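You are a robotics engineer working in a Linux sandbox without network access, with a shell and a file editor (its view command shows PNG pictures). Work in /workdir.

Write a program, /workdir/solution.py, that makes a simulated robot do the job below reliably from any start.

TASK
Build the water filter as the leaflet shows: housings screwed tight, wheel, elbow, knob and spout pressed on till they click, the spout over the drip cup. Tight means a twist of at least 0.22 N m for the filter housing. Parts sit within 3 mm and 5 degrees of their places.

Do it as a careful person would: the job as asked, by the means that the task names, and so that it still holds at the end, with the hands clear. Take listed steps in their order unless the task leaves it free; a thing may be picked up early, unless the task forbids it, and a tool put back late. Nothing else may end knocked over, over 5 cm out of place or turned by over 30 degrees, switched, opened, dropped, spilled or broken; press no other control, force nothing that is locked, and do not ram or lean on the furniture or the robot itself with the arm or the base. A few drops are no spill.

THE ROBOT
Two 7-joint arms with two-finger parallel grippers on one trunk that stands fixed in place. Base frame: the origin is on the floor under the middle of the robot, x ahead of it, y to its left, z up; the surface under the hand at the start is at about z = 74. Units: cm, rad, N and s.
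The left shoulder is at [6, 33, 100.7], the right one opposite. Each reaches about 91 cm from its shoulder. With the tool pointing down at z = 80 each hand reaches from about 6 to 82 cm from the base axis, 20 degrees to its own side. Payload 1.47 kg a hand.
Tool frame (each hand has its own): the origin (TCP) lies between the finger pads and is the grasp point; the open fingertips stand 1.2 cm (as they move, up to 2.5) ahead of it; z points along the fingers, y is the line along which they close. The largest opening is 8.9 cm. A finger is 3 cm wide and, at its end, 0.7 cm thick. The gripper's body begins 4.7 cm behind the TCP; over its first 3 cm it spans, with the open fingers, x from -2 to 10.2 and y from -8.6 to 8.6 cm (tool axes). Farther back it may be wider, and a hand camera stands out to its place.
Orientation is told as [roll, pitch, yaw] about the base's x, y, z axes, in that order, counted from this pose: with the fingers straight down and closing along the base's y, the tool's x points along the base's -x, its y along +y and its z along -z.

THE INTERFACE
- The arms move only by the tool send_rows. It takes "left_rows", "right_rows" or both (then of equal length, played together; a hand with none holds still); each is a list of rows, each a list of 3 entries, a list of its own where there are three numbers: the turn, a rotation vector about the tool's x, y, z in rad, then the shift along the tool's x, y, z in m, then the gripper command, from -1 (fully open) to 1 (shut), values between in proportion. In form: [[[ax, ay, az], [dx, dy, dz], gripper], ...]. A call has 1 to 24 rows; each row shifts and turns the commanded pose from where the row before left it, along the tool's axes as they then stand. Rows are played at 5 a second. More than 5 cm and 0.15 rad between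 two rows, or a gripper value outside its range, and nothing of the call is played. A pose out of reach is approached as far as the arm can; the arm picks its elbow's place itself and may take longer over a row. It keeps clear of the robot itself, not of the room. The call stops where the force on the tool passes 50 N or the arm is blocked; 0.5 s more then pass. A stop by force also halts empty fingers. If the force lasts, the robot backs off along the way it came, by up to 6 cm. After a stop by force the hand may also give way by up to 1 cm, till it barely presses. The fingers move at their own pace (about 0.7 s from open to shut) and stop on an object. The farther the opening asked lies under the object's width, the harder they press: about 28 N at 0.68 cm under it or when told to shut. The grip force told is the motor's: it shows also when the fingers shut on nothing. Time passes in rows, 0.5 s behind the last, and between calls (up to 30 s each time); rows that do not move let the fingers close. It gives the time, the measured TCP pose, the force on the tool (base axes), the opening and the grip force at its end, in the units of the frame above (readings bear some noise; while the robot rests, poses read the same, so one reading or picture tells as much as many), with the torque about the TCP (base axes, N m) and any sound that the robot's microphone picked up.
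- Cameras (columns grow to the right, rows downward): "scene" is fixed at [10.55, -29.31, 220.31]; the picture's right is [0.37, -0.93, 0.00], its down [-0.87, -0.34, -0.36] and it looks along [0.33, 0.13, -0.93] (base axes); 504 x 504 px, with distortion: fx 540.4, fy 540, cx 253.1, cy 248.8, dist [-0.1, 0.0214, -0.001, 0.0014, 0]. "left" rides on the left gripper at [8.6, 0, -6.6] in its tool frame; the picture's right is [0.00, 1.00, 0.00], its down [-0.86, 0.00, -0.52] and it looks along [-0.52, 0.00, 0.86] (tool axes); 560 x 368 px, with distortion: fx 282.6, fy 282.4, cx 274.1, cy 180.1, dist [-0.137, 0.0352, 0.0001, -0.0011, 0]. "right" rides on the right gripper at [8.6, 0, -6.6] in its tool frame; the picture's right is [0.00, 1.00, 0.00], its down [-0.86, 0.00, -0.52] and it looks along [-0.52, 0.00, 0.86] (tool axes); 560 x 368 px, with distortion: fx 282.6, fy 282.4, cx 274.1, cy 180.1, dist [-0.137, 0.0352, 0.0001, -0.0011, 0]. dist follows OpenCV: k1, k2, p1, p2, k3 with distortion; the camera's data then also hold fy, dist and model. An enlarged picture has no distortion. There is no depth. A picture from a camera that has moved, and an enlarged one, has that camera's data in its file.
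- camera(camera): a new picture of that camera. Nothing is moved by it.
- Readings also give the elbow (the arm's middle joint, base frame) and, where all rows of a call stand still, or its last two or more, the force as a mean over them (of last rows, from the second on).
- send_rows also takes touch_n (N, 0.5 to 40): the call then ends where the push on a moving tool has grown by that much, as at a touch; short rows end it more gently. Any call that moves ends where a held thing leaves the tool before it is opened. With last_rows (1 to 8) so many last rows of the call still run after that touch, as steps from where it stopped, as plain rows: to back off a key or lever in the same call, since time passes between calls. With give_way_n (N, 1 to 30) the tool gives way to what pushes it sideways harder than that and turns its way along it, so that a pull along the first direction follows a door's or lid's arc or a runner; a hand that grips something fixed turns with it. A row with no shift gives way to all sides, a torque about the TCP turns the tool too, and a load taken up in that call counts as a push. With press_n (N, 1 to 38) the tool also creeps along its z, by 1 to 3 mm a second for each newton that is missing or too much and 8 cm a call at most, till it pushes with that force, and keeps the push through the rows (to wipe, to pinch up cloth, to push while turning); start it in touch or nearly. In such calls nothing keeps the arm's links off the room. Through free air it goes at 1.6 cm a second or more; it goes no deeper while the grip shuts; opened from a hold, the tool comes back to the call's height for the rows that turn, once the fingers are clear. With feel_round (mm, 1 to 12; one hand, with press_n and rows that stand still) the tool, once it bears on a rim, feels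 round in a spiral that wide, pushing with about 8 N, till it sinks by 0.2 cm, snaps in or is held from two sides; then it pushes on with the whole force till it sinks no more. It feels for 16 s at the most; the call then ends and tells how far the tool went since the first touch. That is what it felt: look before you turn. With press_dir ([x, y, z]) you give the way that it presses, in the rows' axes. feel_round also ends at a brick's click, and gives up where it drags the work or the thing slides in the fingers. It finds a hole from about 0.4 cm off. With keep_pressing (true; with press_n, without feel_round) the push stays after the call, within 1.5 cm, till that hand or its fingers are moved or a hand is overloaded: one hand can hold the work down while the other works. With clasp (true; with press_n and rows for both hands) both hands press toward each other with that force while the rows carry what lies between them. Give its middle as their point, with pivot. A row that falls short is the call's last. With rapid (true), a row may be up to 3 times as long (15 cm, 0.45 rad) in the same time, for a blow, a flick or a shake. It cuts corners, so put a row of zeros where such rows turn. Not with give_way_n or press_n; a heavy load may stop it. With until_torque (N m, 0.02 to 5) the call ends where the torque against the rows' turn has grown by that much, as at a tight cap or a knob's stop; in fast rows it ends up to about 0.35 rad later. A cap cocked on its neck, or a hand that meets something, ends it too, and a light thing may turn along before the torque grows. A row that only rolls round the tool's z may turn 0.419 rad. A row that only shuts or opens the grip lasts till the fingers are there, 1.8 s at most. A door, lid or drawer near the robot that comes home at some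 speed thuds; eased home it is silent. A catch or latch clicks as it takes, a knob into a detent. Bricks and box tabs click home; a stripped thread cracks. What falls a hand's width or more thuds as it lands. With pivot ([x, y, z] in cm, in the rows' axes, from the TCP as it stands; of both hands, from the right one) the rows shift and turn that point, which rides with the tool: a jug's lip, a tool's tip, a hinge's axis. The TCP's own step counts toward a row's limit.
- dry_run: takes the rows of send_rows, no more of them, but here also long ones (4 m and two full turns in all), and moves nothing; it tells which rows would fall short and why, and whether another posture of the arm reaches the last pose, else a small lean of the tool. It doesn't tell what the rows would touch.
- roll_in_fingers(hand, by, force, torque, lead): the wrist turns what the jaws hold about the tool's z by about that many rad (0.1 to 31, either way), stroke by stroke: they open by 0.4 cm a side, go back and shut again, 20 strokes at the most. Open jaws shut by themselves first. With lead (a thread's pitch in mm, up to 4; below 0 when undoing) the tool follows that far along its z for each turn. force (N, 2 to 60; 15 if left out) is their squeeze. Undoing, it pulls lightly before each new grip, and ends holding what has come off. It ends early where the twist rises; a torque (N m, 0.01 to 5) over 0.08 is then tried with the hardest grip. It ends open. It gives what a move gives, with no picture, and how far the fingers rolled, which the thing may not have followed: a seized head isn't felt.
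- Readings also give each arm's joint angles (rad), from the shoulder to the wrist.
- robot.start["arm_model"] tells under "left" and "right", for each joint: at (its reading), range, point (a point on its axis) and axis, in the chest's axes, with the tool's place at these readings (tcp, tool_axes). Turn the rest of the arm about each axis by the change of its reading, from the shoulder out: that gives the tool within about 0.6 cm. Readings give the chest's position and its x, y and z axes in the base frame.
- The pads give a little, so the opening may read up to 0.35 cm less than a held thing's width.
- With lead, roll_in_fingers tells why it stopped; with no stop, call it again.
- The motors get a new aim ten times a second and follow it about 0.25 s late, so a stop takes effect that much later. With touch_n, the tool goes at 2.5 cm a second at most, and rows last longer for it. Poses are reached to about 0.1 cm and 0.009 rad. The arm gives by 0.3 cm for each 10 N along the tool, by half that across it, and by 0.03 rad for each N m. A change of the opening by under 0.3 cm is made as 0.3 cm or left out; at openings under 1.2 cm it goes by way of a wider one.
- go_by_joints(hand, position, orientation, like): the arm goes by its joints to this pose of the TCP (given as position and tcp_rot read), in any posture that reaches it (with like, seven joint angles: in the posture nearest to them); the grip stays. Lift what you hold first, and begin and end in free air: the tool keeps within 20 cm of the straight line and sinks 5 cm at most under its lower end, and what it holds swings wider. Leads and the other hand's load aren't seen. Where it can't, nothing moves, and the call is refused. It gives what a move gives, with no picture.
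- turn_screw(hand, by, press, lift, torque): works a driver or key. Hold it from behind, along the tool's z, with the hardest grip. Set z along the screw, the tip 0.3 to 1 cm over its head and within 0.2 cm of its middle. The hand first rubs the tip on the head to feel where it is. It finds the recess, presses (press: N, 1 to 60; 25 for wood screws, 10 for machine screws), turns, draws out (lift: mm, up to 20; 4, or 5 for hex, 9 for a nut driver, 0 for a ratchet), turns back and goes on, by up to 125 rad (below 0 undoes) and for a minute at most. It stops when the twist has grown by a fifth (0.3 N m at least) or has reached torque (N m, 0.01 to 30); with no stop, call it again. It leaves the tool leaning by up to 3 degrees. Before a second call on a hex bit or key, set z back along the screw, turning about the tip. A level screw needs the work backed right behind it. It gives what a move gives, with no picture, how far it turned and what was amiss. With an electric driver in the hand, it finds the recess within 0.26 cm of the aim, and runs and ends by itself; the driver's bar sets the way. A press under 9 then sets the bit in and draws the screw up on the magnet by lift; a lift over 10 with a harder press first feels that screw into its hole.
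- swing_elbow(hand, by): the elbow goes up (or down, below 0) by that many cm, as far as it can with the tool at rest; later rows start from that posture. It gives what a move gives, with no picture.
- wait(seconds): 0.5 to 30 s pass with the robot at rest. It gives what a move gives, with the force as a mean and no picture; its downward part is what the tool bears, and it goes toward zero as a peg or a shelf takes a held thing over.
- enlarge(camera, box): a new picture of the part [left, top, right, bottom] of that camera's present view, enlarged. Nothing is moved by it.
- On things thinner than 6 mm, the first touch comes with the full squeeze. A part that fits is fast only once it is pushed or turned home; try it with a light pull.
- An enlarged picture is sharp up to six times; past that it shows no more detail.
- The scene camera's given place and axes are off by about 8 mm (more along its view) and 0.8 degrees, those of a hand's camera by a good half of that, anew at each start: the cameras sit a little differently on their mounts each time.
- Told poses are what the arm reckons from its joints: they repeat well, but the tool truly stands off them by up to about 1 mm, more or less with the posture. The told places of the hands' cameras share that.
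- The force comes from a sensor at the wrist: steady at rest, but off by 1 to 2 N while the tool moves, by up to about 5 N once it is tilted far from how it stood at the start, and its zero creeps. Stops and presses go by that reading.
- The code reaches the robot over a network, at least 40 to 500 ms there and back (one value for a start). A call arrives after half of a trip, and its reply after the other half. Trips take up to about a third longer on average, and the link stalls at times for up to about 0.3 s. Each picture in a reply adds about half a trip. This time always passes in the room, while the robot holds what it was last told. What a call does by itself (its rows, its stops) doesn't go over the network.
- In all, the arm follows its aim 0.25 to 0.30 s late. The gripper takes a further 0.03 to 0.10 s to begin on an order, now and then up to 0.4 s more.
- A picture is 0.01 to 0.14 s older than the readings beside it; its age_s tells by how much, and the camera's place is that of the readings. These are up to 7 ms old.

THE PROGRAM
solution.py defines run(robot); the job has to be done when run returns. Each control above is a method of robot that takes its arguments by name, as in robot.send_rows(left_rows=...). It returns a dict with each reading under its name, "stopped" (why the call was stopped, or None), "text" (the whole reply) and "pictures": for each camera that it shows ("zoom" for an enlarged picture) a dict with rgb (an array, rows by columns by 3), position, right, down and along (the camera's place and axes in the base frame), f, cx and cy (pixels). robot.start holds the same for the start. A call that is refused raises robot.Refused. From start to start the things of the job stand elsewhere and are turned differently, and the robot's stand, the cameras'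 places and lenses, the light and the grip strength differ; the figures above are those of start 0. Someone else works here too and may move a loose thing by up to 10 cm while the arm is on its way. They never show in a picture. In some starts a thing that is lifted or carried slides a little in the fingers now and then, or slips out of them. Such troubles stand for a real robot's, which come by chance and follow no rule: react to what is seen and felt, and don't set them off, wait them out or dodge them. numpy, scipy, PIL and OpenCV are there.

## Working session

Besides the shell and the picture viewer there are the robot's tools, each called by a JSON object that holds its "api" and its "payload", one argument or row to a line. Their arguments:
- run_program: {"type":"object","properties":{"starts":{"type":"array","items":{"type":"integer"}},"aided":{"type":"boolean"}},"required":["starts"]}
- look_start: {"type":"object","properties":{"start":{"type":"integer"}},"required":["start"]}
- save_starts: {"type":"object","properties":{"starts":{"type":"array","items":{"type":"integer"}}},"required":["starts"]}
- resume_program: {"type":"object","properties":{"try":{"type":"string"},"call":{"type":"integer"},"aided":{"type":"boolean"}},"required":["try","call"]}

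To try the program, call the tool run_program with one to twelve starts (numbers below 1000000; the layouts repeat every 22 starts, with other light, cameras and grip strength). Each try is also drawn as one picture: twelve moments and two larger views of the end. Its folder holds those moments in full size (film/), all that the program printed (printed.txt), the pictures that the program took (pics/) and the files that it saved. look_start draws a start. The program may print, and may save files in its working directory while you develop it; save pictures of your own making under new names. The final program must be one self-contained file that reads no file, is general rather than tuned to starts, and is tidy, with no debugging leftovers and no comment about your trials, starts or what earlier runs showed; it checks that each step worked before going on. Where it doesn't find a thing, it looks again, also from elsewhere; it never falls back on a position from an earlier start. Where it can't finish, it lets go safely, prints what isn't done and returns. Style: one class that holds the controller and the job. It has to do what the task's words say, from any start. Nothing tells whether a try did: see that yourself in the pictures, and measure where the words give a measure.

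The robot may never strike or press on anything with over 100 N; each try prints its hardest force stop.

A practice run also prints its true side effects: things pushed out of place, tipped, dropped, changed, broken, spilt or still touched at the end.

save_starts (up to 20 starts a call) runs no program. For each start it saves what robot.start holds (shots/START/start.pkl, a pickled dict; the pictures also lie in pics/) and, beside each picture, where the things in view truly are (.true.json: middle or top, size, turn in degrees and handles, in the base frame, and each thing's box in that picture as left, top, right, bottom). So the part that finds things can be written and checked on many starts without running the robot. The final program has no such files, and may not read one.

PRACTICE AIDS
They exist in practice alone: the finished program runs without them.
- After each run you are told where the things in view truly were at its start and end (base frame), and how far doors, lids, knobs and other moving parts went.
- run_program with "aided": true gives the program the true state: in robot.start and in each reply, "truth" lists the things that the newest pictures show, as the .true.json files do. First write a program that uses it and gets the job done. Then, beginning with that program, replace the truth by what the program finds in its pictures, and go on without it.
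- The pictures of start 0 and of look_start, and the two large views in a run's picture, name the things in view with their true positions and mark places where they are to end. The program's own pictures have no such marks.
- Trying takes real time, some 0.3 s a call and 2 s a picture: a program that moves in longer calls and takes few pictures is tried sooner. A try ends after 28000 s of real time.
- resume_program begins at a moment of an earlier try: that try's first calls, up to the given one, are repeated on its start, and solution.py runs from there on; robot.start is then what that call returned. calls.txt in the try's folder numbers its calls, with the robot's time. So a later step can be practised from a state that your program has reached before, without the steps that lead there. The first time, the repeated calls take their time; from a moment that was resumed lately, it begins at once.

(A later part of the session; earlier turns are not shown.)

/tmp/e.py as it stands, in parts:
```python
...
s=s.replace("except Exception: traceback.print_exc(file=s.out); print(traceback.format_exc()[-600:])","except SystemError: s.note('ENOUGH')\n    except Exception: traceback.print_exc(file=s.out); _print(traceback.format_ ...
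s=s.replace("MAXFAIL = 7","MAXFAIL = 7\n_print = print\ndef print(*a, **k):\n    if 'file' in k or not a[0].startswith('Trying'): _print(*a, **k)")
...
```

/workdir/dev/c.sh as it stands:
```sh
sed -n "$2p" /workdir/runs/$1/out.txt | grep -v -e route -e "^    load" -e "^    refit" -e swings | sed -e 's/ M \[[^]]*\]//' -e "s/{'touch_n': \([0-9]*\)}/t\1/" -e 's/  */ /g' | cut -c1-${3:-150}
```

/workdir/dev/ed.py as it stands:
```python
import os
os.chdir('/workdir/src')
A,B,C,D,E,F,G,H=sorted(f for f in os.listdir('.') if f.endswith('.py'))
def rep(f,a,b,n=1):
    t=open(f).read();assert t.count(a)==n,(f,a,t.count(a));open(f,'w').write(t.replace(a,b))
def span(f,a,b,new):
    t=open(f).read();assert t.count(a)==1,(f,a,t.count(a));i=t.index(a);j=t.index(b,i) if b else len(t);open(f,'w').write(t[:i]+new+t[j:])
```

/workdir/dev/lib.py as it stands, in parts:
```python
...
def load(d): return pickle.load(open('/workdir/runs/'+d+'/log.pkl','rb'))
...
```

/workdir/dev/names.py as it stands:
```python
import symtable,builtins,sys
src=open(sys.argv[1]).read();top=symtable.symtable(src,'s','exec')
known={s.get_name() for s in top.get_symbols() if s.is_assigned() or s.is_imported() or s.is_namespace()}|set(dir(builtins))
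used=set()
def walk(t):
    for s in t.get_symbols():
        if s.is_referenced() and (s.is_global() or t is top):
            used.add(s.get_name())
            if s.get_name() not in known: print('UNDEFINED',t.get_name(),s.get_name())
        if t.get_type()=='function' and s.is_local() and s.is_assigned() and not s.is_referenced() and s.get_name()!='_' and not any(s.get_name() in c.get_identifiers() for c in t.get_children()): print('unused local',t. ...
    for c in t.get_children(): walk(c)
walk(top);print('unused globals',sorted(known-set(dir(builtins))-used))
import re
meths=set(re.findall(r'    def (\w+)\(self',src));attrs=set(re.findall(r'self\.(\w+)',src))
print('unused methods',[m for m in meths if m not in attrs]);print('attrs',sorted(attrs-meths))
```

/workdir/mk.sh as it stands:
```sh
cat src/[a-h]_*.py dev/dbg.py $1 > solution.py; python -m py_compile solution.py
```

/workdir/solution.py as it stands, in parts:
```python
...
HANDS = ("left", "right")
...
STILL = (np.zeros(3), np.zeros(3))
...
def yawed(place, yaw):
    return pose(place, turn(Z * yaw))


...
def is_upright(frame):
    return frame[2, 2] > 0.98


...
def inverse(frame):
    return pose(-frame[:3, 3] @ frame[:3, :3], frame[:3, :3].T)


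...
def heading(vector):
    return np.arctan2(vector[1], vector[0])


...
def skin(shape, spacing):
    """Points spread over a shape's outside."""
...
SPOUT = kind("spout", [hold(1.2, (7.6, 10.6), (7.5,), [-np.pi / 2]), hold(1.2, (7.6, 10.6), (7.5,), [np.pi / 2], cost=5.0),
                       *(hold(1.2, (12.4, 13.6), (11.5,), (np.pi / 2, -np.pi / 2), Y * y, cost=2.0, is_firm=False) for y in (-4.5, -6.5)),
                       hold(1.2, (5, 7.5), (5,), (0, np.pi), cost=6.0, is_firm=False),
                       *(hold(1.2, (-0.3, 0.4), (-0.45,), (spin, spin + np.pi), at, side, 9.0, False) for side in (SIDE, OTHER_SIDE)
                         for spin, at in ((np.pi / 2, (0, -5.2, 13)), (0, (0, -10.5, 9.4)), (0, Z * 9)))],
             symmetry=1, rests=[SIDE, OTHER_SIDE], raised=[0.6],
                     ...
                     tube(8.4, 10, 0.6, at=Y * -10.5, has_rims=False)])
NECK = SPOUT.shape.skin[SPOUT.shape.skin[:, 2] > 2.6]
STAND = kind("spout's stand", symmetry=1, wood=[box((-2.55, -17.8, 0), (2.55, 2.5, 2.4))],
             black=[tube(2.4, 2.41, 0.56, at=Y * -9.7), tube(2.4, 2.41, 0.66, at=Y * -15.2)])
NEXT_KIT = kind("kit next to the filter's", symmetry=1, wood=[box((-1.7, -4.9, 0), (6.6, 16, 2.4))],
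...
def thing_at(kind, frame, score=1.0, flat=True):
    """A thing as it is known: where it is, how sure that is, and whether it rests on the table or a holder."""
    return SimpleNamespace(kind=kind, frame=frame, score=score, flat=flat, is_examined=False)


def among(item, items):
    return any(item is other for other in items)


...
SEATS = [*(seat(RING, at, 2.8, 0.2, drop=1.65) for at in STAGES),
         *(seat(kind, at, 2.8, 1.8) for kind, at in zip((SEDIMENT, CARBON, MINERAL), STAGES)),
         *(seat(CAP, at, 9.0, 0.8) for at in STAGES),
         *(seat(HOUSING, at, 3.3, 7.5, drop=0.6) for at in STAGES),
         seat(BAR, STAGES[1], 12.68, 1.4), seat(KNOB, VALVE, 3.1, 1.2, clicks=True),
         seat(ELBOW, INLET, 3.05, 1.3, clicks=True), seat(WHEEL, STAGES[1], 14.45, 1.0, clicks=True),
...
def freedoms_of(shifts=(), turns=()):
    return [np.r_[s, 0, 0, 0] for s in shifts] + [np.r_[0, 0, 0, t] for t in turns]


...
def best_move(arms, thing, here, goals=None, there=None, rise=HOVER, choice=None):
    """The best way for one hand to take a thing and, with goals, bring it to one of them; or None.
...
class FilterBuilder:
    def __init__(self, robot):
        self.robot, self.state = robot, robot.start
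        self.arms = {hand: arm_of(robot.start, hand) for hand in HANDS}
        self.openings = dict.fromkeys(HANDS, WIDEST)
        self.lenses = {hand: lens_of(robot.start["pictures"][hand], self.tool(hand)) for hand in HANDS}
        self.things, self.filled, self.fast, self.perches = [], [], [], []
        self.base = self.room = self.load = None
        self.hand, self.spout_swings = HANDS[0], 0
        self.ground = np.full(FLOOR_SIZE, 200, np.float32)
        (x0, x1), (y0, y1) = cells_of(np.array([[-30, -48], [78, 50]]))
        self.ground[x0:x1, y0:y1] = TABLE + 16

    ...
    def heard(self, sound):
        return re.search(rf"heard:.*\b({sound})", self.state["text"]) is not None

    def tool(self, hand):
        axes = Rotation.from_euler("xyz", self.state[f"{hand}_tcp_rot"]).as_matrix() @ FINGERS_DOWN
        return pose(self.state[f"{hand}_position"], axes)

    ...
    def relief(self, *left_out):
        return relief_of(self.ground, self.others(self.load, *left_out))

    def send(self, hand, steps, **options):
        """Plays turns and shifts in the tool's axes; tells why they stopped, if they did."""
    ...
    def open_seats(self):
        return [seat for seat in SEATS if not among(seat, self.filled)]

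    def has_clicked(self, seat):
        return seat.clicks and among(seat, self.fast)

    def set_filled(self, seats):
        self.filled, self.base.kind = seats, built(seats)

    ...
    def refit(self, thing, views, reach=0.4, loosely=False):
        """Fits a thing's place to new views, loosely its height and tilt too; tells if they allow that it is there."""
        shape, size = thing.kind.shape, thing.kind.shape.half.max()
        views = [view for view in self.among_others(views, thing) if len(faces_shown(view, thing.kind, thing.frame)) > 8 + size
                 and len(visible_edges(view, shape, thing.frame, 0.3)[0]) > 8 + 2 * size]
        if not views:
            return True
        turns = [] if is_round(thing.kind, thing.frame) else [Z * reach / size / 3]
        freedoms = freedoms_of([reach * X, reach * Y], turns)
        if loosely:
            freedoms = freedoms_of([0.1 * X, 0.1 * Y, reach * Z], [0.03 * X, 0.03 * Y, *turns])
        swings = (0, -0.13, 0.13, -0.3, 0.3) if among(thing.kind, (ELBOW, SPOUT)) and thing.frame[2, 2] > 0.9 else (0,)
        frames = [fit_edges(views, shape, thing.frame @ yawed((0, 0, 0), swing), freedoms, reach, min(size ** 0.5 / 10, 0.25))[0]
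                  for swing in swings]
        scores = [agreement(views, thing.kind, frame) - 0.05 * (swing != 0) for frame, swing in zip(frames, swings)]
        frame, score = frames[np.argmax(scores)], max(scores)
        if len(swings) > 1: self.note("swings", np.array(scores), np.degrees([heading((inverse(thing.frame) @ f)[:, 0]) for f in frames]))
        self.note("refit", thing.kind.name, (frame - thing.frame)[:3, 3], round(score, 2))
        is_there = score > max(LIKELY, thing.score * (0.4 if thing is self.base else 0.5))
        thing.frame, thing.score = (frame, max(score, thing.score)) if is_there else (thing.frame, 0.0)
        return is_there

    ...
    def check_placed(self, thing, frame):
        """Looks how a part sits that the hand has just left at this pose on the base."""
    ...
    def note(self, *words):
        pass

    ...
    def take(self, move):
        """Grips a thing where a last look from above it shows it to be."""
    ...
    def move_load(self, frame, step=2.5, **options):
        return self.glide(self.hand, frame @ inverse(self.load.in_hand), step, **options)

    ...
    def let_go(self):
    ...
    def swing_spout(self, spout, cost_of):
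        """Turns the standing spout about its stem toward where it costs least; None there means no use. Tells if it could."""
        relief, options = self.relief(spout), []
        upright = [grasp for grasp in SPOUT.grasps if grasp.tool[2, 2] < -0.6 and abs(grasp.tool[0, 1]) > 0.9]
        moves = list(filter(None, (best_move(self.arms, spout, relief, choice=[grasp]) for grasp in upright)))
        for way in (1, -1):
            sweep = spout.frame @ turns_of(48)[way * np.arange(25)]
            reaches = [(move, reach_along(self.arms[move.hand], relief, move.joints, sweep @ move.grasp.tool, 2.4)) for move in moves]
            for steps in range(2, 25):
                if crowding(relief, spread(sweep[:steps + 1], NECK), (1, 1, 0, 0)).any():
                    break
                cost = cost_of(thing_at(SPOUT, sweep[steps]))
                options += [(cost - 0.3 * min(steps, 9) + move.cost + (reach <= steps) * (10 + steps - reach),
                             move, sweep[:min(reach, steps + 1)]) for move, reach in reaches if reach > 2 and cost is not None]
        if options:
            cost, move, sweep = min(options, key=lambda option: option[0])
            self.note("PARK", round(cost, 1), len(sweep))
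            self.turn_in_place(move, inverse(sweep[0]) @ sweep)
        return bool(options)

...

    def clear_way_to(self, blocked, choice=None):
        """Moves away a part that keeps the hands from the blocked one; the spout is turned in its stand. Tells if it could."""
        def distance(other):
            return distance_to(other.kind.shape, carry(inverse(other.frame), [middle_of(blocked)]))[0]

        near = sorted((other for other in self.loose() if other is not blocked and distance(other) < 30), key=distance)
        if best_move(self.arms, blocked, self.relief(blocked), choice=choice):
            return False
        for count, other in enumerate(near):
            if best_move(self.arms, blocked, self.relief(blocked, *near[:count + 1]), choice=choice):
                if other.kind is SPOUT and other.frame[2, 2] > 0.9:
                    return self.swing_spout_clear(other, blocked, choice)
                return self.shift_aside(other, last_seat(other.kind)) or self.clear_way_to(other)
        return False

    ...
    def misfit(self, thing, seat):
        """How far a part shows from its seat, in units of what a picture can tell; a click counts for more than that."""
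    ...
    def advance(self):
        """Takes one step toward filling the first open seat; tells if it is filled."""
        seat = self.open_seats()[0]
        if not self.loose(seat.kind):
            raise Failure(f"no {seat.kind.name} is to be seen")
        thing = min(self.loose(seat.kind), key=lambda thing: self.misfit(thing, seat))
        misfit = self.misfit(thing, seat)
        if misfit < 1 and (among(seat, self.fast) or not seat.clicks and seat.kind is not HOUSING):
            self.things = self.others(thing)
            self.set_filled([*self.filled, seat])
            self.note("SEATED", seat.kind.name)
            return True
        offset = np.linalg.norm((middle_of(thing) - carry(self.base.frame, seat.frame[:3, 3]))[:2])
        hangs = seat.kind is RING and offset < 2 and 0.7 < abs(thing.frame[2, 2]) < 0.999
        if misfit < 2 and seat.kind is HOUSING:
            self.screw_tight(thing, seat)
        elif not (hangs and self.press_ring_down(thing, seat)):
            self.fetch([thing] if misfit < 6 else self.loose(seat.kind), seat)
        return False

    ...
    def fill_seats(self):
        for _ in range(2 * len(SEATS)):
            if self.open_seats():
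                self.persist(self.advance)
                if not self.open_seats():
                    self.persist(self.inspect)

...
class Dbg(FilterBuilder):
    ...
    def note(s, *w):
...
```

```bash
cd /workdir; grep -n "^def " src/c_vision.py src/d_planning.py src/a_geometry.py; sed -n '/^def freedoms_of/,/^def agreement/p' src/c_vision.py | head -120
```

```text
src/c_vision.py:5:def camera_of(picture):
src/c_vision.py:10:def tones_of(rgb):
src/c_vision.py:14:def lens_of(picture, tool):
src/c_vision.py:24:def view_of(picture, lens, tool, gap):
src/c_vision.py:38:def clear_of(view, placed):
src/c_vision.py:50:def colours_at(view, pixels):
src/c_vision.py:56:def camera_in(view):
src/c_vision.py:61:def pixels_of(view, points, camera=None):
src/c_vision.py:73:def sample(image, pixels):
src/c_vision.py:78:def unblocked(view, points):
src/c_vision.py:92:def visible_edges(view, shape, frame, spacing):
src/c_vision.py:106:def finger_edges(view):
src/c_vision.py:114:def edge_strength(view, pixels, normals):
src/c_vision.py:121:def edge_agreement(view, pixels, normals):
src/c_vision.py:126:def edge_match(view, pixels, normals):
src/c_vision.py:131:def nudged(frame, twist, pivot):
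src/c_vision.py:136:def fit_edges(views, shape, frame, freedoms, reach, spacing=0.25, lenses=()):
src/c_vision.py:185:def freedoms_of(shifts=(), turns=()):
src/c_vision.py:197:def cells_of(points):
src/c_vision.py:202:def from_above(view, height):
src/c_vision.py:210:def map_cells(points):
src/c_vision.py:215:def unexplained(view, things, room):
src/c_vision.py:227:def colour_maps(views, things, room):
src/c_vision.py:242:def template_of(kind, rest):
src/c_vision.py:258:def is_round(kind, frame):
src/c_vision.py:262:def proposals(maps_at, kind, rests, allowed):
src/c_vision.py:290:def faces_shown(view, kind, frame):
src/c_vision.py:296:def agreement(views, kind, frame):
src/c_vision.py:311:def best_views(views, frame, kind, count=3):
src/c_vision.py:323:def square(size):
src/c_vision.py:327:def bare_table(views, things=()):
src/c_vision.py:339:def room_of(wood):
src/c_vision.py:351:def searched(views, kind, frame, shifts, turns):
src/c_vision.py:367:def grid_of(reach, step, first=X, second=Y):
src/c_vision.py:372:def settled(views, kind, frames, reach):
src/c_vision.py:386:def footprints(things, margin):
src/c_vision.py:397:def find(views, maps_at, kind, count, allowed, tumbled=False):
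src/c_vision.py:411:def overlaps(thing, things):
src/c_vision.py:417:def middle_of(thing):
src/c_vision.py:421:def spread(frames, points):
src/c_vision.py:427:def outlines_of(kind, random):
src/c_vision.py:440:def novelty_of(view):
src/c_vision.py:456:def evidence(view, field, outlines, frames):
src/c_vision.py:473:def jostled(frames, middle, shift, angle, random):
src/c_vision.py:481:def is_sunk(kind, frame, blockers):
src/c_vision.py:488:def dots_on(view, grid):
src/c_vision.py:495:def lead_of(views, kind, first, second):
src/c_vision.py:510:def laid_flat(kind, frame, leeway):
src/c_vision.py:520:def best_fit(views, kind, frames):
src/c_vision.py:531:def fallen_poses(kind, heights, point, reach, leaning, random):
src/c_vision.py:543:def best_coloured(views, kind, frames, random):
src/c_vision.py:555:def find_fallen(views, kind, heights, point, reach, hints=()):
src/d_planning.py:9:def arm_of(start, hand):
src/d_planning.py:31:def link_motions(arm, joints):
src/d_planning.py:40:def tools_at(arm, joints):
src/d_planning.py:44:def arm_points(arm, joints):
src/d_planning.py:50:def solve_joints(arm, tools, joints, swivel=None, rounds=12):
src/d_planning.py:77:def first_guess(arm, tools):
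src/d_planning.py:96:def relief_of(ground, things):
src/d_planning.py:106:def crowding(relief, points, costs=(BLOCKED, 3.0, 1.0, 0.3), above=0.05):
src/d_planning.py:111:def trespass(arm, points):
src/d_planning.py:116:def postures_for(arm, relief, tools, nearby=()):
src/d_planning.py:142:def reach_along(arm, relief, joints, tools, gap):
src/d_planning.py:152:def parked(joints):
src/d_planning.py:157:def ways_out(arm, joints):
src/d_planning.py:168:def effort(first, second):
src/d_planning.py:172:def best_route(arm, relief, start, goal, carried):
src/d_planning.py:200:def way_up(tools):
src/d_planning.py:205:def raised(tools, rise):
src/d_planning.py:211:def lifts_off(thing, tool, gap):
src/d_planning.py:217:def within_reach(arm, tools):
src/d_planning.py:224:def reach_for(arm, relief, frames, grasps, plays, rise):
src/d_planning.py:247:def cheapest(moves):
src/d_planning.py:251:def best_move(arms, thing, here, goals=None, there=None, rise=HOVER, choice=None):
src/d_planning.py:276:def next_kit(views, room):
src/d_planning.py:286:def far_corner(kits):
src/d_planning.py:292:def ground_of(views, things, room):
src/d_planning.py:307:def on_floor(heights):
src/d_planning.py:312:def free_places(relief, kind, rest, count):
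src/d_planning.py:332:def goals_at(base, seat):
src/a_geometry.py:29:def unit(v):
src/a_geometry.py:33:def turn(vector):
src/a_geometry.py:37:def turn_vector(matrix):
src/a_geometry.py:41:def pose(place=(0, 0, 0), axes=np.eye(3)):
src/a_geometry.py:47:def yawed(place, yaw):
src/a_geometry.py:51:def turns_of(count):
src/a_geometry.py:56:def is_upright(frame):
src/a_geometry.py:60:def twisted(twist):
src/a_geometry.py:64:def inverse(frame):
src/a_geometry.py:68:def carry(frame, points):
src/a_geometry.py:72:def shifted(frame, shift):
src/a_geometry.py:76:def axes_along(z, y_hint=Y):
src/a_geometry.py:84:def heading(vector):
src/a_geometry.py:88:def angle_between(a, b):
src/a_geometry.py:97:def tube(low, high, radius, bore=0.0, at=(0, 0, 0), along=Z, has_rims=True):
src/a_geometry.py:103:def hollow(mouth, end, radius, bore, depth):
src/a_geometry.py:111:def box(low, high, frame=np.eye(4), has_rims=True):
src/a_geometry.py:116:def shape_of(solids):
src/a_geometry.py:122:def creases(shape, spacing):
src/a_geometry.py:143:def limbs(shape, eye, spacing):
src/a_geometry.py:158:def hidden(shape, points, eye, grow=-0.03):
src/a_geometry.py:183:def distance_to(shape, points):
src/a_geometry.py:194:def skin(shape, spacing):
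src/a_geometry.py:211:def fingertip(gap):
src/a_geometry.py:216:def fingers(gap):
src/a_geometry.py:238:def hand_shape(gap):
src/a_geometry.py:243:def hand_points(gap):
def freedoms_of(shifts=(), turns=()):
    return [np.r_[s, 0, 0, 0] for s in shifts] + [np.r_[0, 0, 0, t] for t in turns]


# ---------------------------------------------------------------- finding things

MAP_LOW, MAP_CELL, MAP_SIZE = np.array([22.0, -72.0]), 0.4, (211, 341)
MAP_INDICES = np.moveaxis(np.indices(MAP_SIZE), 0, -1)
MAP = MAP_LOW + MAP_CELL * MAP_INDICES
FLOOR_LOW, FLOOR_CELL, FLOOR_SIZE = np.array([-30.0, -90.0]), 0.25, np.array([560, 720])


def cells_of(points):
    cells = ((points[..., :2] - FLOOR_LOW) / FLOOR_CELL).astype(int).clip(0, FLOOR_SIZE - 1)
    return cells[..., 0], cells[..., 1]


def from_above(view, height):
    """Where the map's cells show in the view, at a height over the table, and how steeply."""
    knots = np.insert(MAP[::5, ::5], 2, TABLE + height, -1)
    found = np.dstack([pixels_of(view, knots), unit(camera_in(view)[:3, 3] - knots)[..., 2]])
    found = sample(np.float32(found), MAP_INDICES[..., ::-1] / 5)
    return found[..., :2], found[..., 2]


def map_cells(points):
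    cells = np.round((points[..., :2] - MAP_LOW) / MAP_CELL).astype(int).clip(0, np.subtract(MAP_SIZE, 1))
    return cells[..., 0], cells[..., 1]


def unexplained(view, things, room):
    """The view's mask of pixels that show neither fingers, nor known things, nor the room."""
    rows, columns = view.clear.shape
    pixels = np.moveaxis(np.mgrid[2:columns:4, 2:rows:4], 0, -1).swapaxes(0, 1)
    rays = cv2.undistortPoints(((pixels - view.middle) / view.focal).reshape(-1, 1, 2), np.eye(3), np.array(view.dist))
    camera = camera_in(view)
    rays = np.insert(rays.reshape(pixels.shape), 2, 1, -1) @ camera[:3, :3].T
    open_table = room[map_cells(camera[:3, 3] + rays * (TABLE - camera[2, 3]) / rays[..., 2:].clip(None, -0.01))] == 0
    open_table = cv2.resize(np.uint8(open_table), (columns, rows), interpolation=cv2.INTER_NEAREST)
    return open_table & clear_of(view, [(thing.kind.shape, thing.frame) for thing in things])


def colour_maps(views, things, room):
    """A function that gives, for a height, the views' mean likeness of each map cell to each colour."""
    masks = [unexplained(view, things, cv2.erode(room, square(7))) for view in views]

    @cache
    def maps_at(height):
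        total, weights = 0, 0.15
        for view, mask in zip(views, masks):
            pixels, steepness = from_above(view, height)
            weight = sample(mask, pixels) * steepness ** 3
            total, weights = total + colours_at(view, pixels) * weight[..., None], weights + weight
        return np.moveaxis(total / weights[..., None], -1, 0).astype(np.uint8, order="C")
    return maps_at


def template_of(kind, rest):
    """Points on a resting thing's top and underside, and points round it, with colours and weights."""
    points = carry(rest, kind.shape.skin)
    order = np.argsort(points[:, 2])
    low = points[:, :2].min(0) - 2
    cells = np.round((points[:, :2] - low) / 0.25).astype(int)
    top, bottom = np.full((2, *cells.max(0) + 9), -1)
    top[tuple(cells[order].T)], bottom[tuple(cells[order[::-1]].T)] = order, order[::-1]
    inside, outside = (0.25 * cv2.distanceTransform(np.uint8(mask), cv2.DIST_L2, 3) for mask in (top >= 0, top < 0))
    shuffled, core = np.random.default_rng(0).permutation, inside >= min(0.45, inside.max())
    own = shuffled(np.r_[top[core], top[core], bottom[core]])[:int(14 + 1.2 * core.sum() ** 0.5)]
    around = low + 0.25 * shuffled(np.argwhere((outside > 0.7) & (outside < 1.3)))[:len(own)]
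    return (np.vstack([points[own], np.c_[around, points[own, 2]]]), np.tile(kind.shape.tints[own], 2),
            np.repeat([1, -0.7], len(own)) / len(own))


def is_round(kind, frame):
    return kind.symmetry > 2 and abs(frame[2, 2]) > 0.99


def proposals(maps_at, kind, rests, allowed):
    """For each spot where the colours fit a kind of thing, best first: its cell and likely poses."""
    scores, poses = [], []
    for rest in rests:
        points, tints, weights = template_of(kind, rest)
        middle = points[weights > 0].mean(0) * [1, 1, 0]
        sector = 2 * np.pi / (kind.symmetry if rest[2, 2] > 0.99 else 1)
        step = np.clip(2.6 / np.ptp(points, axis=0).max(), 0.07, 0.4)
        for yaw in [0] if is_round(kind, rest) else np.arange(0, sector, step):
            placing = yawed((0, 0, 0), yaw) @ pose(-middle)
            corners = 60 - np.round(carry(placing, points)[:, :2] / MAP_CELL).astype(int)
            score = np.zeros(np.add(MAP_SIZE, 120), np.float32)
            for (x, y), height, tint, weight in zip(corners, points[:, 2], tints, np.float32(weights)):
                score[x:x + MAP_SIZE[0], y:y + MAP_SIZE[1]] += maps_at(round(height))[tint] * weight
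            scores.append(np.uint8(score[60:-60, 60:-60].clip(0)))
            poses.append(placing @ rest)
    scores = np.array(scores)
    best = cv2.blur(np.float32(scores.max(0)), (2, 2))
    peaks = np.argwhere((best == cv2.dilate(best, square(3))) & allowed & (best > 10))
    for x, y in sorted(peaks, key=lambda cell: -best[tuple(cell)]):
        chosen = []
        for index in np.argsort(-scores[:, max(x - 1, 0):x + 2, max(y - 1, 0):y + 2].max((1, 2)).astype(int)):
            frame = shifted(poses[index], (*MAP[x, y], TABLE))
            if is_round(kind, frame) or len(chosen) < 8 and all(np.abs(frame - other).max() > 0.55 for other in chosen):
                chosen.append(frame)
        yield (x, y), chosen


def faces_shown(view, kind, frame):
    """The indices of some of the points on a thing's skin that the view should show."""
    eye, points = carry(inverse(frame), camera_in(view)[:3, 3]), kind.shape.skin[:200 + len(kind.shape.skin) // 50]
    return np.flatnonzero(~hidden(kind.shape, points, eye) & unblocked(view, carry(frame, points)))


def agreement(views, kind, frame):
```

```bash
cd /workdir; cat dev/t7.py dev/ckl.py; ls ck | wc -l; ls runs | tail -30; sh dev/c.sh 055_start103 1,60 220 2>/dev/null | head -60
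```

```text
from ckl import *
from ckl import _print
import glob
def getv(q):
    p=dict(q['pic']); p['rgb']=cv2.imdecode(p['rgb'],1)
    return view_of(p,SimpleNamespace(**q['lens']),q['tool'],q['gap']),p['rgb']
ims=[]
for d in sys.argv[1:]:
    d=glob.glob('/workdir/runs/'+d+'*')[0]
    L=pickle.load(open(d+'/log.pkl','rb'))['pics']
    lines=open(d+'/out.txt').read().split('\n')
    k=max(i for i,l in enumerate(lines) if 'PLACED spout [' in l)
    i=int([l for l in lines[:k] if ' pic ' in l][-1].split()[2])
    v,im=getv(L[i]); B=[f for n,f in L[i+1]['things'] if n=='base'][0]
    im=cv2.resize(im[...,::-1],None,fx=2,fy=2,interpolation=cv2.INTER_CUBIC)
    for sh,f,c in ((SPOUT.shape,B@SEATS[-1].frame,(255,0,255)),(BASE.shape,B,(0,255,0))):
        v.blockers=[]
        for u in visible_edges(v,sh,f,0.5)[1]: cv2.circle(im,(int(round(2*u[0]+.5)),int(round(2*u[1]+.5))),1,c,-1)
    im=im[130:,420:700].copy(); cv2.putText(im,d[-12:]+' '+lines[k].split('yaw')[1],(2,14),0,.5,(0,255,255)); ims.append(im)
ims+=[ims[0]*0]*(-len(ims)%4)
cv2.imwrite('/workdir/v/a.png',np.vstack([np.hstack(ims[i:i+4]) for i in range(0,len(ims),4)]))
import gzip,pickle,sys
sys.path.insert(0,'/workdir')
exec(open('/workdir/solution.py').read())
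def ck(name):
    class R: start=pickle.load(open('/workdir/shots/0/start.pkl','rb'))
    s=FilterBuilder(R)
    class U(pickle.Unpickler):
        def persistent_load(p,k): return eval(k)
    vars(s).update(U(gzip.open('/workdir/ck/'+name+'.gz')).load());s.base.kind=built(s.filled);s.note=lambda *w:_print(*w)
    return s
210
045_start89
045_start90
045_start91
045_start92
045_start93
045_start94
045_start95
045_start96
045_start97
046_start100
046_start101
046_start102
046_start103
046_start89
046_start90
046_start94
046_start95
046_start98
046_start99
047_start98
048_start98
049_start101
050_start98
051_start98
052_start98
053_start98
054_start98
055_start98
056_start98
057_start103
```

```bash
cd /workdir; sed -n 131,186p src/c_vision.py; sed -n 290,321p src/c_vision.py; cut -c1-260 runs/055_start98/out.txt
```

```text
def nudged(frame, twist, pivot):
    """The frame after a shift twist[:3] and a turn twist[3:] about the pivot."""
    return pose(pivot + twist[:3], turn(twist[3:])) @ pose(-pivot) @ frame


def fit_edges(views, shape, frame, freedoms, reach, spacing=0.25, lenses=()):
    """Moves a pose till the shape's edges lie on those in the views.

    freedoms are twists about the shape's middle, each as long as the pose may be off that way;
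    reach is how far edges are sought. The places of the given lenses on their hands are fitted too,
    and once they are near, to the fingers as well.
    Returns the pose and the share of edge points that found an edge.
    """
    freedoms = np.reshape(freedoms, (-1, 6))
    start, pivot = frame, carry(frame, shape.frames[:, :3, 3].mean(0))
    own, play = len(freedoms), np.array([0.45] * 3 + [0.007] * 3)
    values = np.concatenate([np.zeros(own), *(lens.error / play for lens in lenses)])
    for width in reach * np.array([1, 0.5, 0.25, 0.12]):
        rows, offsets, strengths, scales = [], [], [], []
        for view, on_fingers in product(views, (False, True) if lenses and reach < 0.5 else [False]):
            points, pixels, normals = finger_edges(view) if on_fingers else visible_edges(view, shape, frame, spacing)
            if len(points) < 5:
                continue
            scale = view.focal[0] / np.linalg.norm(points - camera_in(view)[:3, 3], axis=1).mean()
            moved = [pixels if on_fingers else pixels_of(view, carry(nudged(np.eye(4), 1e-3 * twist, pivot), points))
                     for twist in freedoms]
            moved += [pixels_of(view, points, camera_in(view) @ twisted(1e-3 * twist)) if lens is view.lens else pixels
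                      for lens in lenses for twist in np.diag(play)]
            rows.append(np.stack([((m - pixels) * normals).sum(1) for m in moved], 1) * 1e3 / scale)
            steps = np.linspace(-1, 1, 41) * max(2.5 * width * scale, 4)
            across = edge_strength(view, pixels[:, None] + steps[:, None] * normals[:, None], normals)[0]
            before, peak, after = across[:, :-2], across[:, 1:-1], across[:, 2:]
            fine = 0.5 * (before - after) / np.minimum(before - 2 * peak + after, -1e-6)
            offsets.append((steps[1:-1] + fine.clip(-1, 1) * (steps[1] - steps[0])) / scale)
            strengths.append(np.where((peak > before) & (peak >= after), peak.clip(0) / (peak.clip(0) + 8), 0))
            scales.append(np.full((len(points), 1), max(width, 0.7 / scale, 0.03)))
        if not rows:
            return start, 0.0
        rows, offsets, strengths, scales = (np.vstack(v) for v in (rows, offsets, strengths, scales))
        change = np.zeros_like(values)
        for _ in range(6):
            weights = strengths * np.exp(-0.5 * ((offsets - (rows @ change)[:, None]) / scales) ** 2)
            found = weights.max(1)
            goal = (weights ** 2 * offsets).sum(1) / ((weights ** 2).sum(1) + 1e-9)
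            trust = found / (found + 0.25) / scales[:, 0] ** 2 * spacing / 2
            change = np.linalg.solve(rows.T @ (rows * trust[:, None]) + np.eye(len(values)),
                                     rows.T @ (goal * trust) - values)
        values += change
        frame = nudged(start, values[:own] @ freedoms, pivot)
        for lens, error in zip(lenses, values[own:].reshape(-1, 6)):
            lens.error = error * play
    return frame, found.mean()


def freedoms_of(shifts=(), turns=()):
    return [np.r_[s, 0, 0, 0] for s in shifts] + [np.r_[0, 0, 0, t] for t in turns]
def faces_shown(view, kind, frame):
    """The indices of some of the points on a thing's skin that the view should show."""
    eye, points = carry(inverse(frame), camera_in(view)[:3, 3]), kind.shape.skin[:200 + len(kind.shape.skin) // 50]
    return np.flatnonzero(~hidden(kind.shape, points, eye) & unblocked(view, carry(frame, points)))


def agreement(views, kind, frame):
    """How well the views bear out a thing at this pose, by its colours and its edges, from 0 to 1."""
    scores, weights = [], []
    for view in views:
        _, pixels, normals = visible_edges(view, kind.shape, frame, 0.3)
        shown = faces_shown(view, kind, frame)
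        if len(pixels) > 8 and len(shown) > 5:
            likeness = colours_at(view, pixels_of(view, carry(frame, kind.shape.skin[shown])))[0]
            likeness = likeness[np.arange(len(shown)), kind.shape.tints[shown]]
            scores.append([likeness.mean() / 255, edge_match(view, pixels, normals).mean()])
            weights.append(len(pixels) / np.linalg.norm((view.told - frame)[:3, 3]))
    colour, edges = np.average(scores, 0, weights) if scores else (0, 0)
    return min(colour / 0.35, 1) * edges


def best_views(views, frame, kind, count=3):
    """The views that show most of a thing, from nearest and from unlike sides."""
    points = carry(frame, kind.shape.skin[:30])
    sights = np.array([view.told[:3, 3] for view in views]) - points[0]
    worth = np.array([unblocked(view, points).mean() ** 2 for view in views]) / np.linalg.norm(sights, axis=1)
    chosen = []
    while len(chosen) < count and worth.max() > 0:
        chosen.append(views[worth.argmax()])
        worth *= (np.linalg.norm(unit(sights) - unit(sights[worth.argmax()]), axis=1) / 0.6).clip(0, 1) ** 0.7
    return chosen

    restored /workdir/ck/31_35_102_37_-5_94_1172.gz 31_35_102_37_-5_94_1172
    TAKE spout left cost 2.0 lean 0 w 1.2 [36.9  -5.27 76.9 ]
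530 send l  p [ 31.01  35.46 101.64] F [ 0.1 -0.2  0.4] M [ 0.02 -0.01  0.  ] g 3.57 0.1 
    route right 84
531 go_b r  p [ 30.97 -35.54 101.64] F [ 0.3  0.2 -0.7] M [-0.02  0.06 -0.01] g 3.57 0.1 
    route left 92
532 go_b l  p [35.92 -0.95 97.89] F [0.1 0.  0.5] M [0.01 0.01 0.  ] g 3.57 0.2 
533 pic 0 left
    swings [0.72 0.54 0.54 0.5  0.5 ] [ -1.64  -7.16   7.28 -18.19  16.26]
    refit spout [-0.17  0.06  0.  ] 0.72
534 send l {'touch_n': 12} p [35.81 -0.68 94.37] F [-0.1 -0.3  0.7] M [ 0.04 -0.03  0.  ] g 3.57 0.1 
535 send l {'touch_n': 6} p [35.9  -0.86 90.91] F [ 0.2 -0.2  0.5] M [0.03 0.01 0.  ] g 3.57 0.1 
536 send l  p [35.85 -0.87 90.9 ] F [-2.3 -0.4  0.9] M [0.03 0.03 0.12] g 1.15 27.8 
537 send l {'touch_n': 4} p [36.11 -0.83 90.9 ] F [-0.9  0.1  0.9] M [ 0.05  0.08 -0.04] g 1.15 27.8 heard: pop heard: pop
538 send l  p [36.1  -0.84 90.9 ] F [-0.5  0.1  0.6] M [ 0.02  0.03 -0.02] g 1.15 27.6 
539 send l {'touch_n': 4} p [36.12 -0.85 90.9 ] F [-0.1 -0.1  0.6] M [ 0.01 -0.05  0.01] g 1.15 28.0 
540 send l  p [36.11 -0.85 90.89] F [0.  0.  0.5] M [-0.01 -0.05  0.01] g 1.15 27.2 
541 send l {'touch_n': 4} p [36.13 -0.78 90.87] F [ 0.6 -0.2  0.6] M [-0.04 -0.15  0.03] g 1.15 28.7 
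542 send l  p [36.14 -0.77 90.87] F [ 0.7 -0.7  0.7] M [-0.07 -0.11  0.03] g 1.15 27.7 
543 send l {'touch_n': 4} p [36.29 -0.82 90.91] F [ 0.4 -0.2  0.2] M [0.   0.01 0.01] g 1.15 28.0 heard: snap stopped in row 1 (left hand): TOUCH heard: snap
544 send l  p [36.29 -0.82 90.91] F [ 0.1 -0.3  0.3] M [ 0.05 -0.02  0.01] g 1.15 27.9 
545 send l  p [36.29 -0.82 90.91] F [ 0.1 -0.3  0.4] M [ 0.03 -0.01  0.  ] g 3.57 0.1 
546 send l {'touch_n': 6} p [36.26 -0.74 97.95] F [-0.1 -0.1  0.5] M [ 0.   -0.04 -0.01] g 3.57 0.1 
547 pic 1 left
    refit base [-0.13  0.03  0.  ] 0.73
    swings [0.76 0.61 0.55 0.58 0.55] [ -0.32  -8.52   7.96 -18.3   17.21]
    refit spout [-0.04  0.02 -0.23] 0.76
    PLACED spout [13.63  1.97  2.67] tilt 0.3 yaw -0.3 0.76
    real 19 s, cpu 4 s, sim 1198 s
```

```bash
cd /workdir; grep -n "SEATED drip grid" runs/046_start103/out.txt; sed -n '/SEATED drip grid/,$p' runs/046_start103/out.txt | cut -c1-230 | tail -60
```

```text
1072:    SEATED drip grid
559 go_b r  p [ 70.37 -41.85  92.03] F [-1.  -0.4  0.5] M [ 0.06 -0.13  0.05] g 3.65 0.1 
560 pic 121 right
    swings [0.78 0.54 0.56 0.57 0.49] [ -0.05  -8.76   6.03 -16.76  16.84]
    refit spout [-0.06  0.    0.  ] 0.78
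561 send r {'touch_n': 12} p [ 70.19 -41.9   88.3 ] F [-0.9 -0.5  0.1] M [ 0.09 -0.1   0.05] g 3.65 0.1 
562 send r {'touch_n': 6} p [ 70.3  -41.94  84.97] F [-0.8 -0.4  0.6] M [ 0.08 -0.09  0.05] g 3.65 0.1 
563 send r  p [ 70.29 -41.96  84.98] F [-1.1 -0.9  0.8] M [ 0.06 -0.09  0.05] g 1.19 28.0 
564 send r {'touch_n': 15} p [ 70.4  -41.94  91.96] F [-1.  -0.4  0. ] M [ 0.05 -0.14  0.06] g 1.19 27.3 
    route right 38
565 go_b r  p [ 65.88 -17.14  91.92] F [-0.8 -1.1  0. ] M [ 0.14 -0.09  0.07] g 1.19 27.9 
566 pic 122 right
    load [ 0.03 -0.12 -0.01] [ 0.01 -0.   -0.  ] 0.77
    load [ 0.02 -0.1  -0.02] [ 0.01  0.   -0.03] 0.74
    load [-0.28 -0.09  0.48] [ 0.01 -0.01 -0.02] 0.71
    refit base [-0.39  0.1   0.  ] 0.77
    off [-0.3   0.   -4.67]
567 send r {'touch_n': 8} p [ 65.65 -17.05  89.56] F [-0.7 -0.6  0. ] M [ 0.09 -0.08  0.05] g 1.19 27.8 
568 pic 123 right
    load [-0.    0.06 -0.01] [-0.01  0.    0.  ] 0.72
    load [ 0.01  0.09 -0.01] [-0.01  0.   -0.02] 0.71
    load [-0.32  0.12  0.51] [-0.02 -0.01 -0.02] 0.68
    refit base [ 0.03 -0.08  0.  ] 0.77
    off [-0.08  0.01 -2.32]
569 send r {'touch_n': 8} p [ 65.56 -17.1   89.55] F [-0.8 -0.5  0. ] M [ 0.07 -0.1   0.04] g 1.19 28.1 
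570 send r {'touch_n': 5} p [ 65.51 -17.09  88.82] F [-1.4 -0.5 -0.1] M [ 0.07 -0.05  0.04] g 1.19 28.2 stopped in row 6 (right hand): TOUCH
    height [-0.14  0.02  1.57]
571 send r {'press_n': 8, 'feel_round': 3} p [ 65.82 -16.97  87.39] F [-3.8 -4.4  9.6] M [-0.24  0.1  -0.01] g 1.19 28.0 the right tool went since the first touch: [0.17, 0.13, -0.08]
572 pic 124 right
    load [-0.24  0.07 -0.01] [-0.01 -0.   -0.  ] 0.76
    load [-0.29  0.09  0.01] [-0.01 -0.02 -0.01] 0.72
    load [-0.02  0.02  0.56] [-0.    0.02 -0.01] 0.59
    height 0.0809495171769754
573 send r {'press_n': 16} p [ 65.99 -16.94  87.34] F [-4.1 -4.6 14.7] M [-0.28 -0.06 -0.01] g 1.19 27.7 
574 send r {'press_n': 22} p [ 65.93 -17.15  87.17] F [-11.9  -8.9  21.3] M [ 0.19 -0.13  0.02] g 1.19 27.9 heard: snap heard: snap
575 send r  p [ 65.93 -17.16  87.17] F [-1.  -0.2  0.5] M [ 0.04 -0.12  0.02] g 3.57 0.0 
576 send r {'touch_n': 6} p [ 65.78 -16.65  92.75] F [-1.  -0.4  0.6] M [ 0.05 -0.11  0.03] g 3.6 0.0 
577 pic 125 right
    refit base [-0.01  0.06  0.  ] 0.78
    swings [0.7  0.44 0.7  0.44 0.55] [  3.53  -6.96   4.94 -17.71  16.92]
    refit spout [-0.14 -0.07 -0.43] 0.7
    PLACED spout [13.66  1.86  2.47] tilt 0.6 yaw 4.9 0.7
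    SEATED spout
578 send r  p [ 65.77 -16.66  92.69] F [-1.1 -0.4  0.6] M [ 0.05 -0.12  0.03] g 3.6 0.1 
    CHECKPOINT spout call 578 t 1260.5 /workdir/ck/31_35_102_66_-17_93_1260.gz
    route right 50
579 go_b r  p [ 65.45 -17.09 111.4 ] F [-1.1 -0.7  0.7] M [ 0.07 -0.06  0.05] g 3.57 0.1 
580 go_b r  p [ 59.29  -6.93 104.29] F [-1.1 -0.5  0.6] M [ 0.02 -0.13 -0.03] g 3.6 0.1 
581 pic 126 right
    route right 29
582 go_b r  p [ 58.89 -15.61 101.03] F [-1.  -0.5  0.5] M [ 0.   -0.1  -0.04] g 3.6 0.1 
583 pic 127 right
    route right 48
584 go_b r  p [ 50.74  -7.35 101.01] F [-1.  -0.7  0.4] M [ 0.04 -0.11 -0.02] g 3.6 0.1 
585 pic 128 right
    refit base [ 0.07 -0.13  0.  ] 0.65
    route right 64
586 go_b r  p [ 30.93 -35.5  101.63] F [-0.9 -0.6  0.8] M [ 0.09 -0.12  0.02] g 3.6 0.0 
    route left 9
587 go_b l  p [ 31.    35.52 101.64] F [-1.4  0.7 -0.8] M [-0.1  -0.22 -0.02] g 5.68 0.0 
    real 856 s, cpu 85 s, sim 1276 s
```

```bash
cd /workdir; grep -ho "heard:.*" runs/0[3-5]*/out.txt | sed 's/ stopped in.*//; s/ the \(left\|right\) tool.*//' | sort | uniq -c | sort -rn | head -20; grep -n "heard" src/*.py
```

```text
    179 heard: snap heard: snap
     46 heard: thud heard: thud
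      8 heard: thud hardest press of base, trunk or arm so far: 42 N heard: thud
      2 heard: thud, thud heard: thud, thud
      2 heard: thud stopped (right hand): the held thing left the tool heard: thud
      2 heard: thud stopped (left hand): the held thing left the tool heard: thud
      2 heard: snap
      1 heard: thud, thud hardest press of base, trunk or arm so far: 42 N heard: thud, thud
      1 heard: thud
      1 heard: pop heard: pop
      1 heard: pop
src/e_robot.py:38:        if self.heard("pop") and self.load is None and self.fast and self.fast[-1].clicks:
src/e_robot.py:41:        if self.heard("snap|click") and self.load is not None and self.open_seats()[0].clicks:
src/e_robot.py:45:    def heard(self, sound):
src/e_robot.py:46:        return re.search(rf"heard:.*\b({sound})", self.state["text"]) is not None
```

```bash
cd /workdir; sed -n 196,275p src/d_planning.py; sed -n 1,60p src/a_geometry.py
```

```text
HOVER = 7.0


def way_up(tools):
    """The steepest way by which open jaws can leave what stands between them."""
    return unit(Z - tools[..., :3, 1] * tools[..., 2:3, 1])


def raised(tools, rise):
    tools = tools.copy()
    tools[..., :3, 3] += rise * way_up(tools)
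    return tools


def lifts_off(thing, tool, gap):
    """Whether jaws this wide open can rise from round a thing; only a bent one may be in their way."""
    return thing.kind.symmetry > 1 or all(
        clears(thing.kind.shape, inverse(thing.frame) @ raised(tool, rise), gap) for rise in (1.5, 3.5, 5.5))


def within_reach(arm, tools):
    """A quick test that rules out most tool poses that the arm cannot take."""
    wrists = tools[..., :3, 3] - 22 * tools[..., :3, 2]
    return ((np.abs(tools[..., 2, 1]) < 0.6) & (tools[..., 2, 2] < 0.1) & (arm.side * tools[..., 1, 3] > -CROSSING)
            & (np.linalg.norm(wrists - arm.shoulder, axis=-1) < 73))


def reach_for(arm, relief, frames, grasps, plays, rise):
    """For each grasp, the best of the frames to use it at: its cost, its index and the posture above it.

    The jaws are to have room when open by each of the plays; by a third one only if that can be.
    """
    tools = np.array([frames @ grasp.tool for grasp in grasps])
    costs = BLOCKED * ~within_reach(arm, tools) + 1.5 * (1 + tools[..., 2, 2]) + 3 * np.abs(tools[..., 2, 1])
    for grasp, row, there in zip(grasps, costs, tools):
        for play, worst in zip(plays, (BLOCKED, BLOCKED, 3.0)):
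            live, fingers_at = row < BLOCKED, hand_points(min(grasp.width + play, WIDEST))[:-len(BODY_POINTS)]
            row[live] += crowding(relief, spread(there[live], fingers_at), (worst, 0.8, 0.3, 0.1))
        row += crowding(relief, spread(raised(there, 1.5), LINE_OF_SIGHT), (2.5, 0, 0, 0))
        for share in (0, 0.4, 1):
            live = (row < BLOCKED) & ((share == 0) | (np.abs(there[:, 2, 1]) > 0.1))
            row[live] += crowding(relief, spread(raised(there[live], share * rise), BODY_POINTS), (0, BLOCKED, 3, 0.7), 0.5)
    live, joints = costs < BLOCKED, np.zeros((*costs.shape, 7))
    if live.any():
        joints[live], strain = postures_for(arm, relief, raised(tools[live], rise), [tools[live]])
        costs[live] += strain
    best = costs.argmin(1)
    return costs.min(1), best, joints[np.arange(len(grasps)), best]


def cheapest(moves):
    return min(filter(None, moves), key=lambda move: move.cost, default=None)


def best_move(arms, thing, here, goals=None, there=None, rise=HOVER, choice=None):
    """The best way for one hand to take a thing and, with goals, bring it to one of them; or None.

    here and there are the reliefs that hold at both ends; choice lists other grasps than those of its kind.
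    """
    frames, moves = thing.frame @ thing.kind.twins, []
    for hand, arm in arms.items():
        grasps = [grasp for grasp in choice or thing.kind.grasps if all(
            within_reach(arm, ends @ grasp.tool).any() for ends in (frames, goals) if ends is not None)]
        for batch in (grasps[first:first + 8] for first in range(0, len(grasps), 8)):
            if moves and min(move.cost for move in moves) < batch[0].cost + 2:
                break
            costs, starts, postures = reach_for(arm, here, frames, batch, (0, 1.0, 2.4), HOVER)
            costs[[cost < BLOCKED and not lifts_off(thing, thing.frame @ grasp.tool, grasp.width + 1)
                   for cost, grasp in zip(costs, batch)]] = BLOCKED
            live, ends = np.flatnonzero(costs < BLOCKED), np.zeros(len(batch), int)
            if len(live) and goals is not None:
                leaving, ends[live], _ = reach_for(arm, there, goals, [batch[index] for index in live], (0, 0.7), rise)
                costs[live] += leaving
            moves += [SimpleNamespace(cost=cost + grasp.cost, thing=thing, hand=hand, grasp=grasp, frame=frames[start],
                                      joints=joints, goal=None if goals is None else goals[end])
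                      for cost, grasp, start, joints, end in zip(costs, batch, starts, postures, ends) if cost < BLOCKED]
    return cheapest(moves)


"""Builds the water filter kit as its leaflet shows, with two arms and their hand cameras.

Lengths are in cm, angles in rad, forces in N. A pose is a 4 x 4 matrix. A part's own frame has
its origin under the part and z along its axis.
"""
import re
from collections import namedtuple
from contextlib import suppress
from functools import cache, partial
from itertools import product
from types import SimpleNamespace

import cv2
import numpy as np
from scipy.spatial.transform import Rotation

X, Y, Z = np.eye(3)
TABLE, TABLE_FRONT = 74.0, 30.0
HANDS = ("left", "right")
FINGERS_DOWN = np.diag([-1.0, 1.0, -1.0])
WIDEST = 8.88
CROSSING = 20
STILL = (np.zeros(3), np.zeros(3))
EIGHTHS = np.arange(8) * np.pi / 4


# ---------------------------------------------------------------- poses

def unit(v):
    return v / np.maximum(np.linalg.norm(v, axis=-1, keepdims=True), 1e-9)


def turn(vector):
    return cv2.Rodrigues(np.array(vector, float))[0]


def turn_vector(matrix):
    return Rotation.from_matrix(matrix).as_rotvec()


def pose(place=(0, 0, 0), axes=np.eye(3)):
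    result = np.eye(4)
    result[:3, :3], result[:3, 3] = axes, place
    return result


def yawed(place, yaw):
    return pose(place, turn(Z * yaw))


def turns_of(count):
    """A full turn about z, in so many even steps."""
    return np.array([yawed((0, 0, 0), 2 * np.pi * index / count) for index in range(count)])


def is_upright(frame):
    return frame[2, 2] > 0.98


def twisted(twist):
```

```bash
cd /workdir/dev; cat > e76.py <<'EOF'
from ed import *
span(E, '''        if self.heard("pop") and self.load is None''', '''    def tool(self, hand):''', '''        for sound in re.findall(r"\\w+", " ".join(re.findall(r"heard:(.*)", self.state["text"]))):
            self.hear(sound)
        return self.state["stopped"]

    def hear(self, sound):
        """Keeps track of the parts that click home, and of those that pop off again."""
        if sound in ("snap", "click"):
            self.fast += [seat for seat in self.open_seats()[:1] if seat.clicks and not among(seat, self.fast)]
        elif sound == "pop" and self.fast and self.fast[-1].clicks and (self.load is None or self.load.kind is self.fast[-1].kind):
            loosened = self.fast.pop()
            self.set_filled([seat for seat in self.filled if seat is not loosened])

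''')
rep(E, 'self.hand, self.spout_swings = HANDS[0], 0', 'self.hand, self.spout_swings, self.spout_aims = HANDS[0], 0, 0')
rep(B, '''NECK = SPOUT.shape.skin[SPOUT.shape.skin[:, 2] > 2.6]
''', '''NECK = SPOUT.shape.skin[SPOUT.shape.skin[:, 2] > 2.6]
FROM_ABOVE = [grasp for grasp in SPOUT.grasps if grasp.tool[2, 2] < -0.6 and abs(grasp.tool[0, 1]) > 0.9]
''')
rep(H, '''        upright = [grasp for grasp in SPOUT.grasps if grasp.tool[2, 2] < -0.6 and abs(grasp.tool[0, 1]) > 0.9]
''', '')
rep(H, 'choice=[grasp]) for grasp in upright)', 'choice=[grasp]) for grasp in FROM_ABOVE)')
rep(C, '''def freedoms_of(shifts=(), turns=()):
    return [np.r_[s, 0, 0, 0] for s in shifts] + [np.r_[0, 0, 0, t] for t in turns]
''', '''def freedoms_of(shifts=(), turns=()):
    return [np.r_[s, 0, 0, 0] for s in shifts] + [np.r_[0, 0, 0, t] for t in turns]


def swivel_of(shape, frame):
    """The freedom of a standing shape to turn about its own axis."""
    return np.r_[np.cross(Z, frame[:3, :3] @ shape.frames[:, :3, 3].mean(0)), Z]
''')
rep(F, '''            freedoms = freedoms_of([0.1 * X, 0.1 * Y, reach * Z], [0.03 * X, 0.03 * Y, *turns])
''', '''            freedoms = freedoms_of([0.1 * X, 0.1 * Y, reach * Z], [0.03 * X, 0.03 * Y, *turns])
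        if thing.kind is SPOUT and is_upright(thing.frame) and loosely:
            freedoms.append(0.08 * swivel_of(shape, thing.frame))
''')
rep(H, '''    def clear_way_to(self, blocked, choice=None):''', '''    def aim_spout(self, spout, seat):
        """Takes a spout that has gone home askew by its neck, and turns it over the drip cup. Tells if it did."""
        def askew():
            return heading((inverse(self.base.frame @ seat.frame) @ spout.frame)[:, 0])

        if abs(askew()) < 0.04 + 0.015 * self.spout_aims or not is_upright(spout.frame):
            return False
        move = best_move(self.arms, spout, self.relief(spout), choice=[grasp for grasp in FROM_ABOVE if not grasp.is_firm])
        if move is None:
            return False
        self.spout_aims += 1
        self.note("AIM", np.degrees(askew()))
        self.take(move)
        self.move_load(spout.frame @ yawed((0, 0, 0), -askew()), 0.12, touch_n=8)
        self.send(self.hand, [STILL] * 5)
        self.let_go()
        self.check_placed(spout, self.base.frame @ seat.frame)
        return True

    def clear_way_to(self, blocked, choice=None):''')
rep(H, '''        misfit = self.misfit(thing, seat)
        if misfit < 1 and''', '''        misfit = self.misfit(thing, seat)
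        if seat.kind is SPOUT and self.has_clicked(seat) and misfit < 4 and self.aim_spout(thing, seat):
            return False
        if misfit < 1 and''')
EOF
python e76.py; cat > x4.py <<'EOF'
def main(s):
    s.spout_aims = 0
    seat = SEATS[-1]
    s.set_filled(s.filled[:-1])
    spout = thing_at(SPOUT, s.base.frame @ seat.frame, flat=False); s.things.append(spout)
    s.check_placed(spout, spout.frame)
    s.fill_seats()
EOF
cd ..; sh mk.sh dev/x4.py; python dev/names.py solution.py | grep UNDEF; grep -n CHECKPOINT runs/046_start100/out.txt | tail -2
```

```text
1067:    CHECKPOINT drip grid call 530 t 1215.3 /workdir/ck/31_35_102_38_5_86_1215.gz
1116:    CHECKPOINT spout call 553 t 1272.7 /workdir/ck/31_35_102_38_-5_93_1273.gz
```

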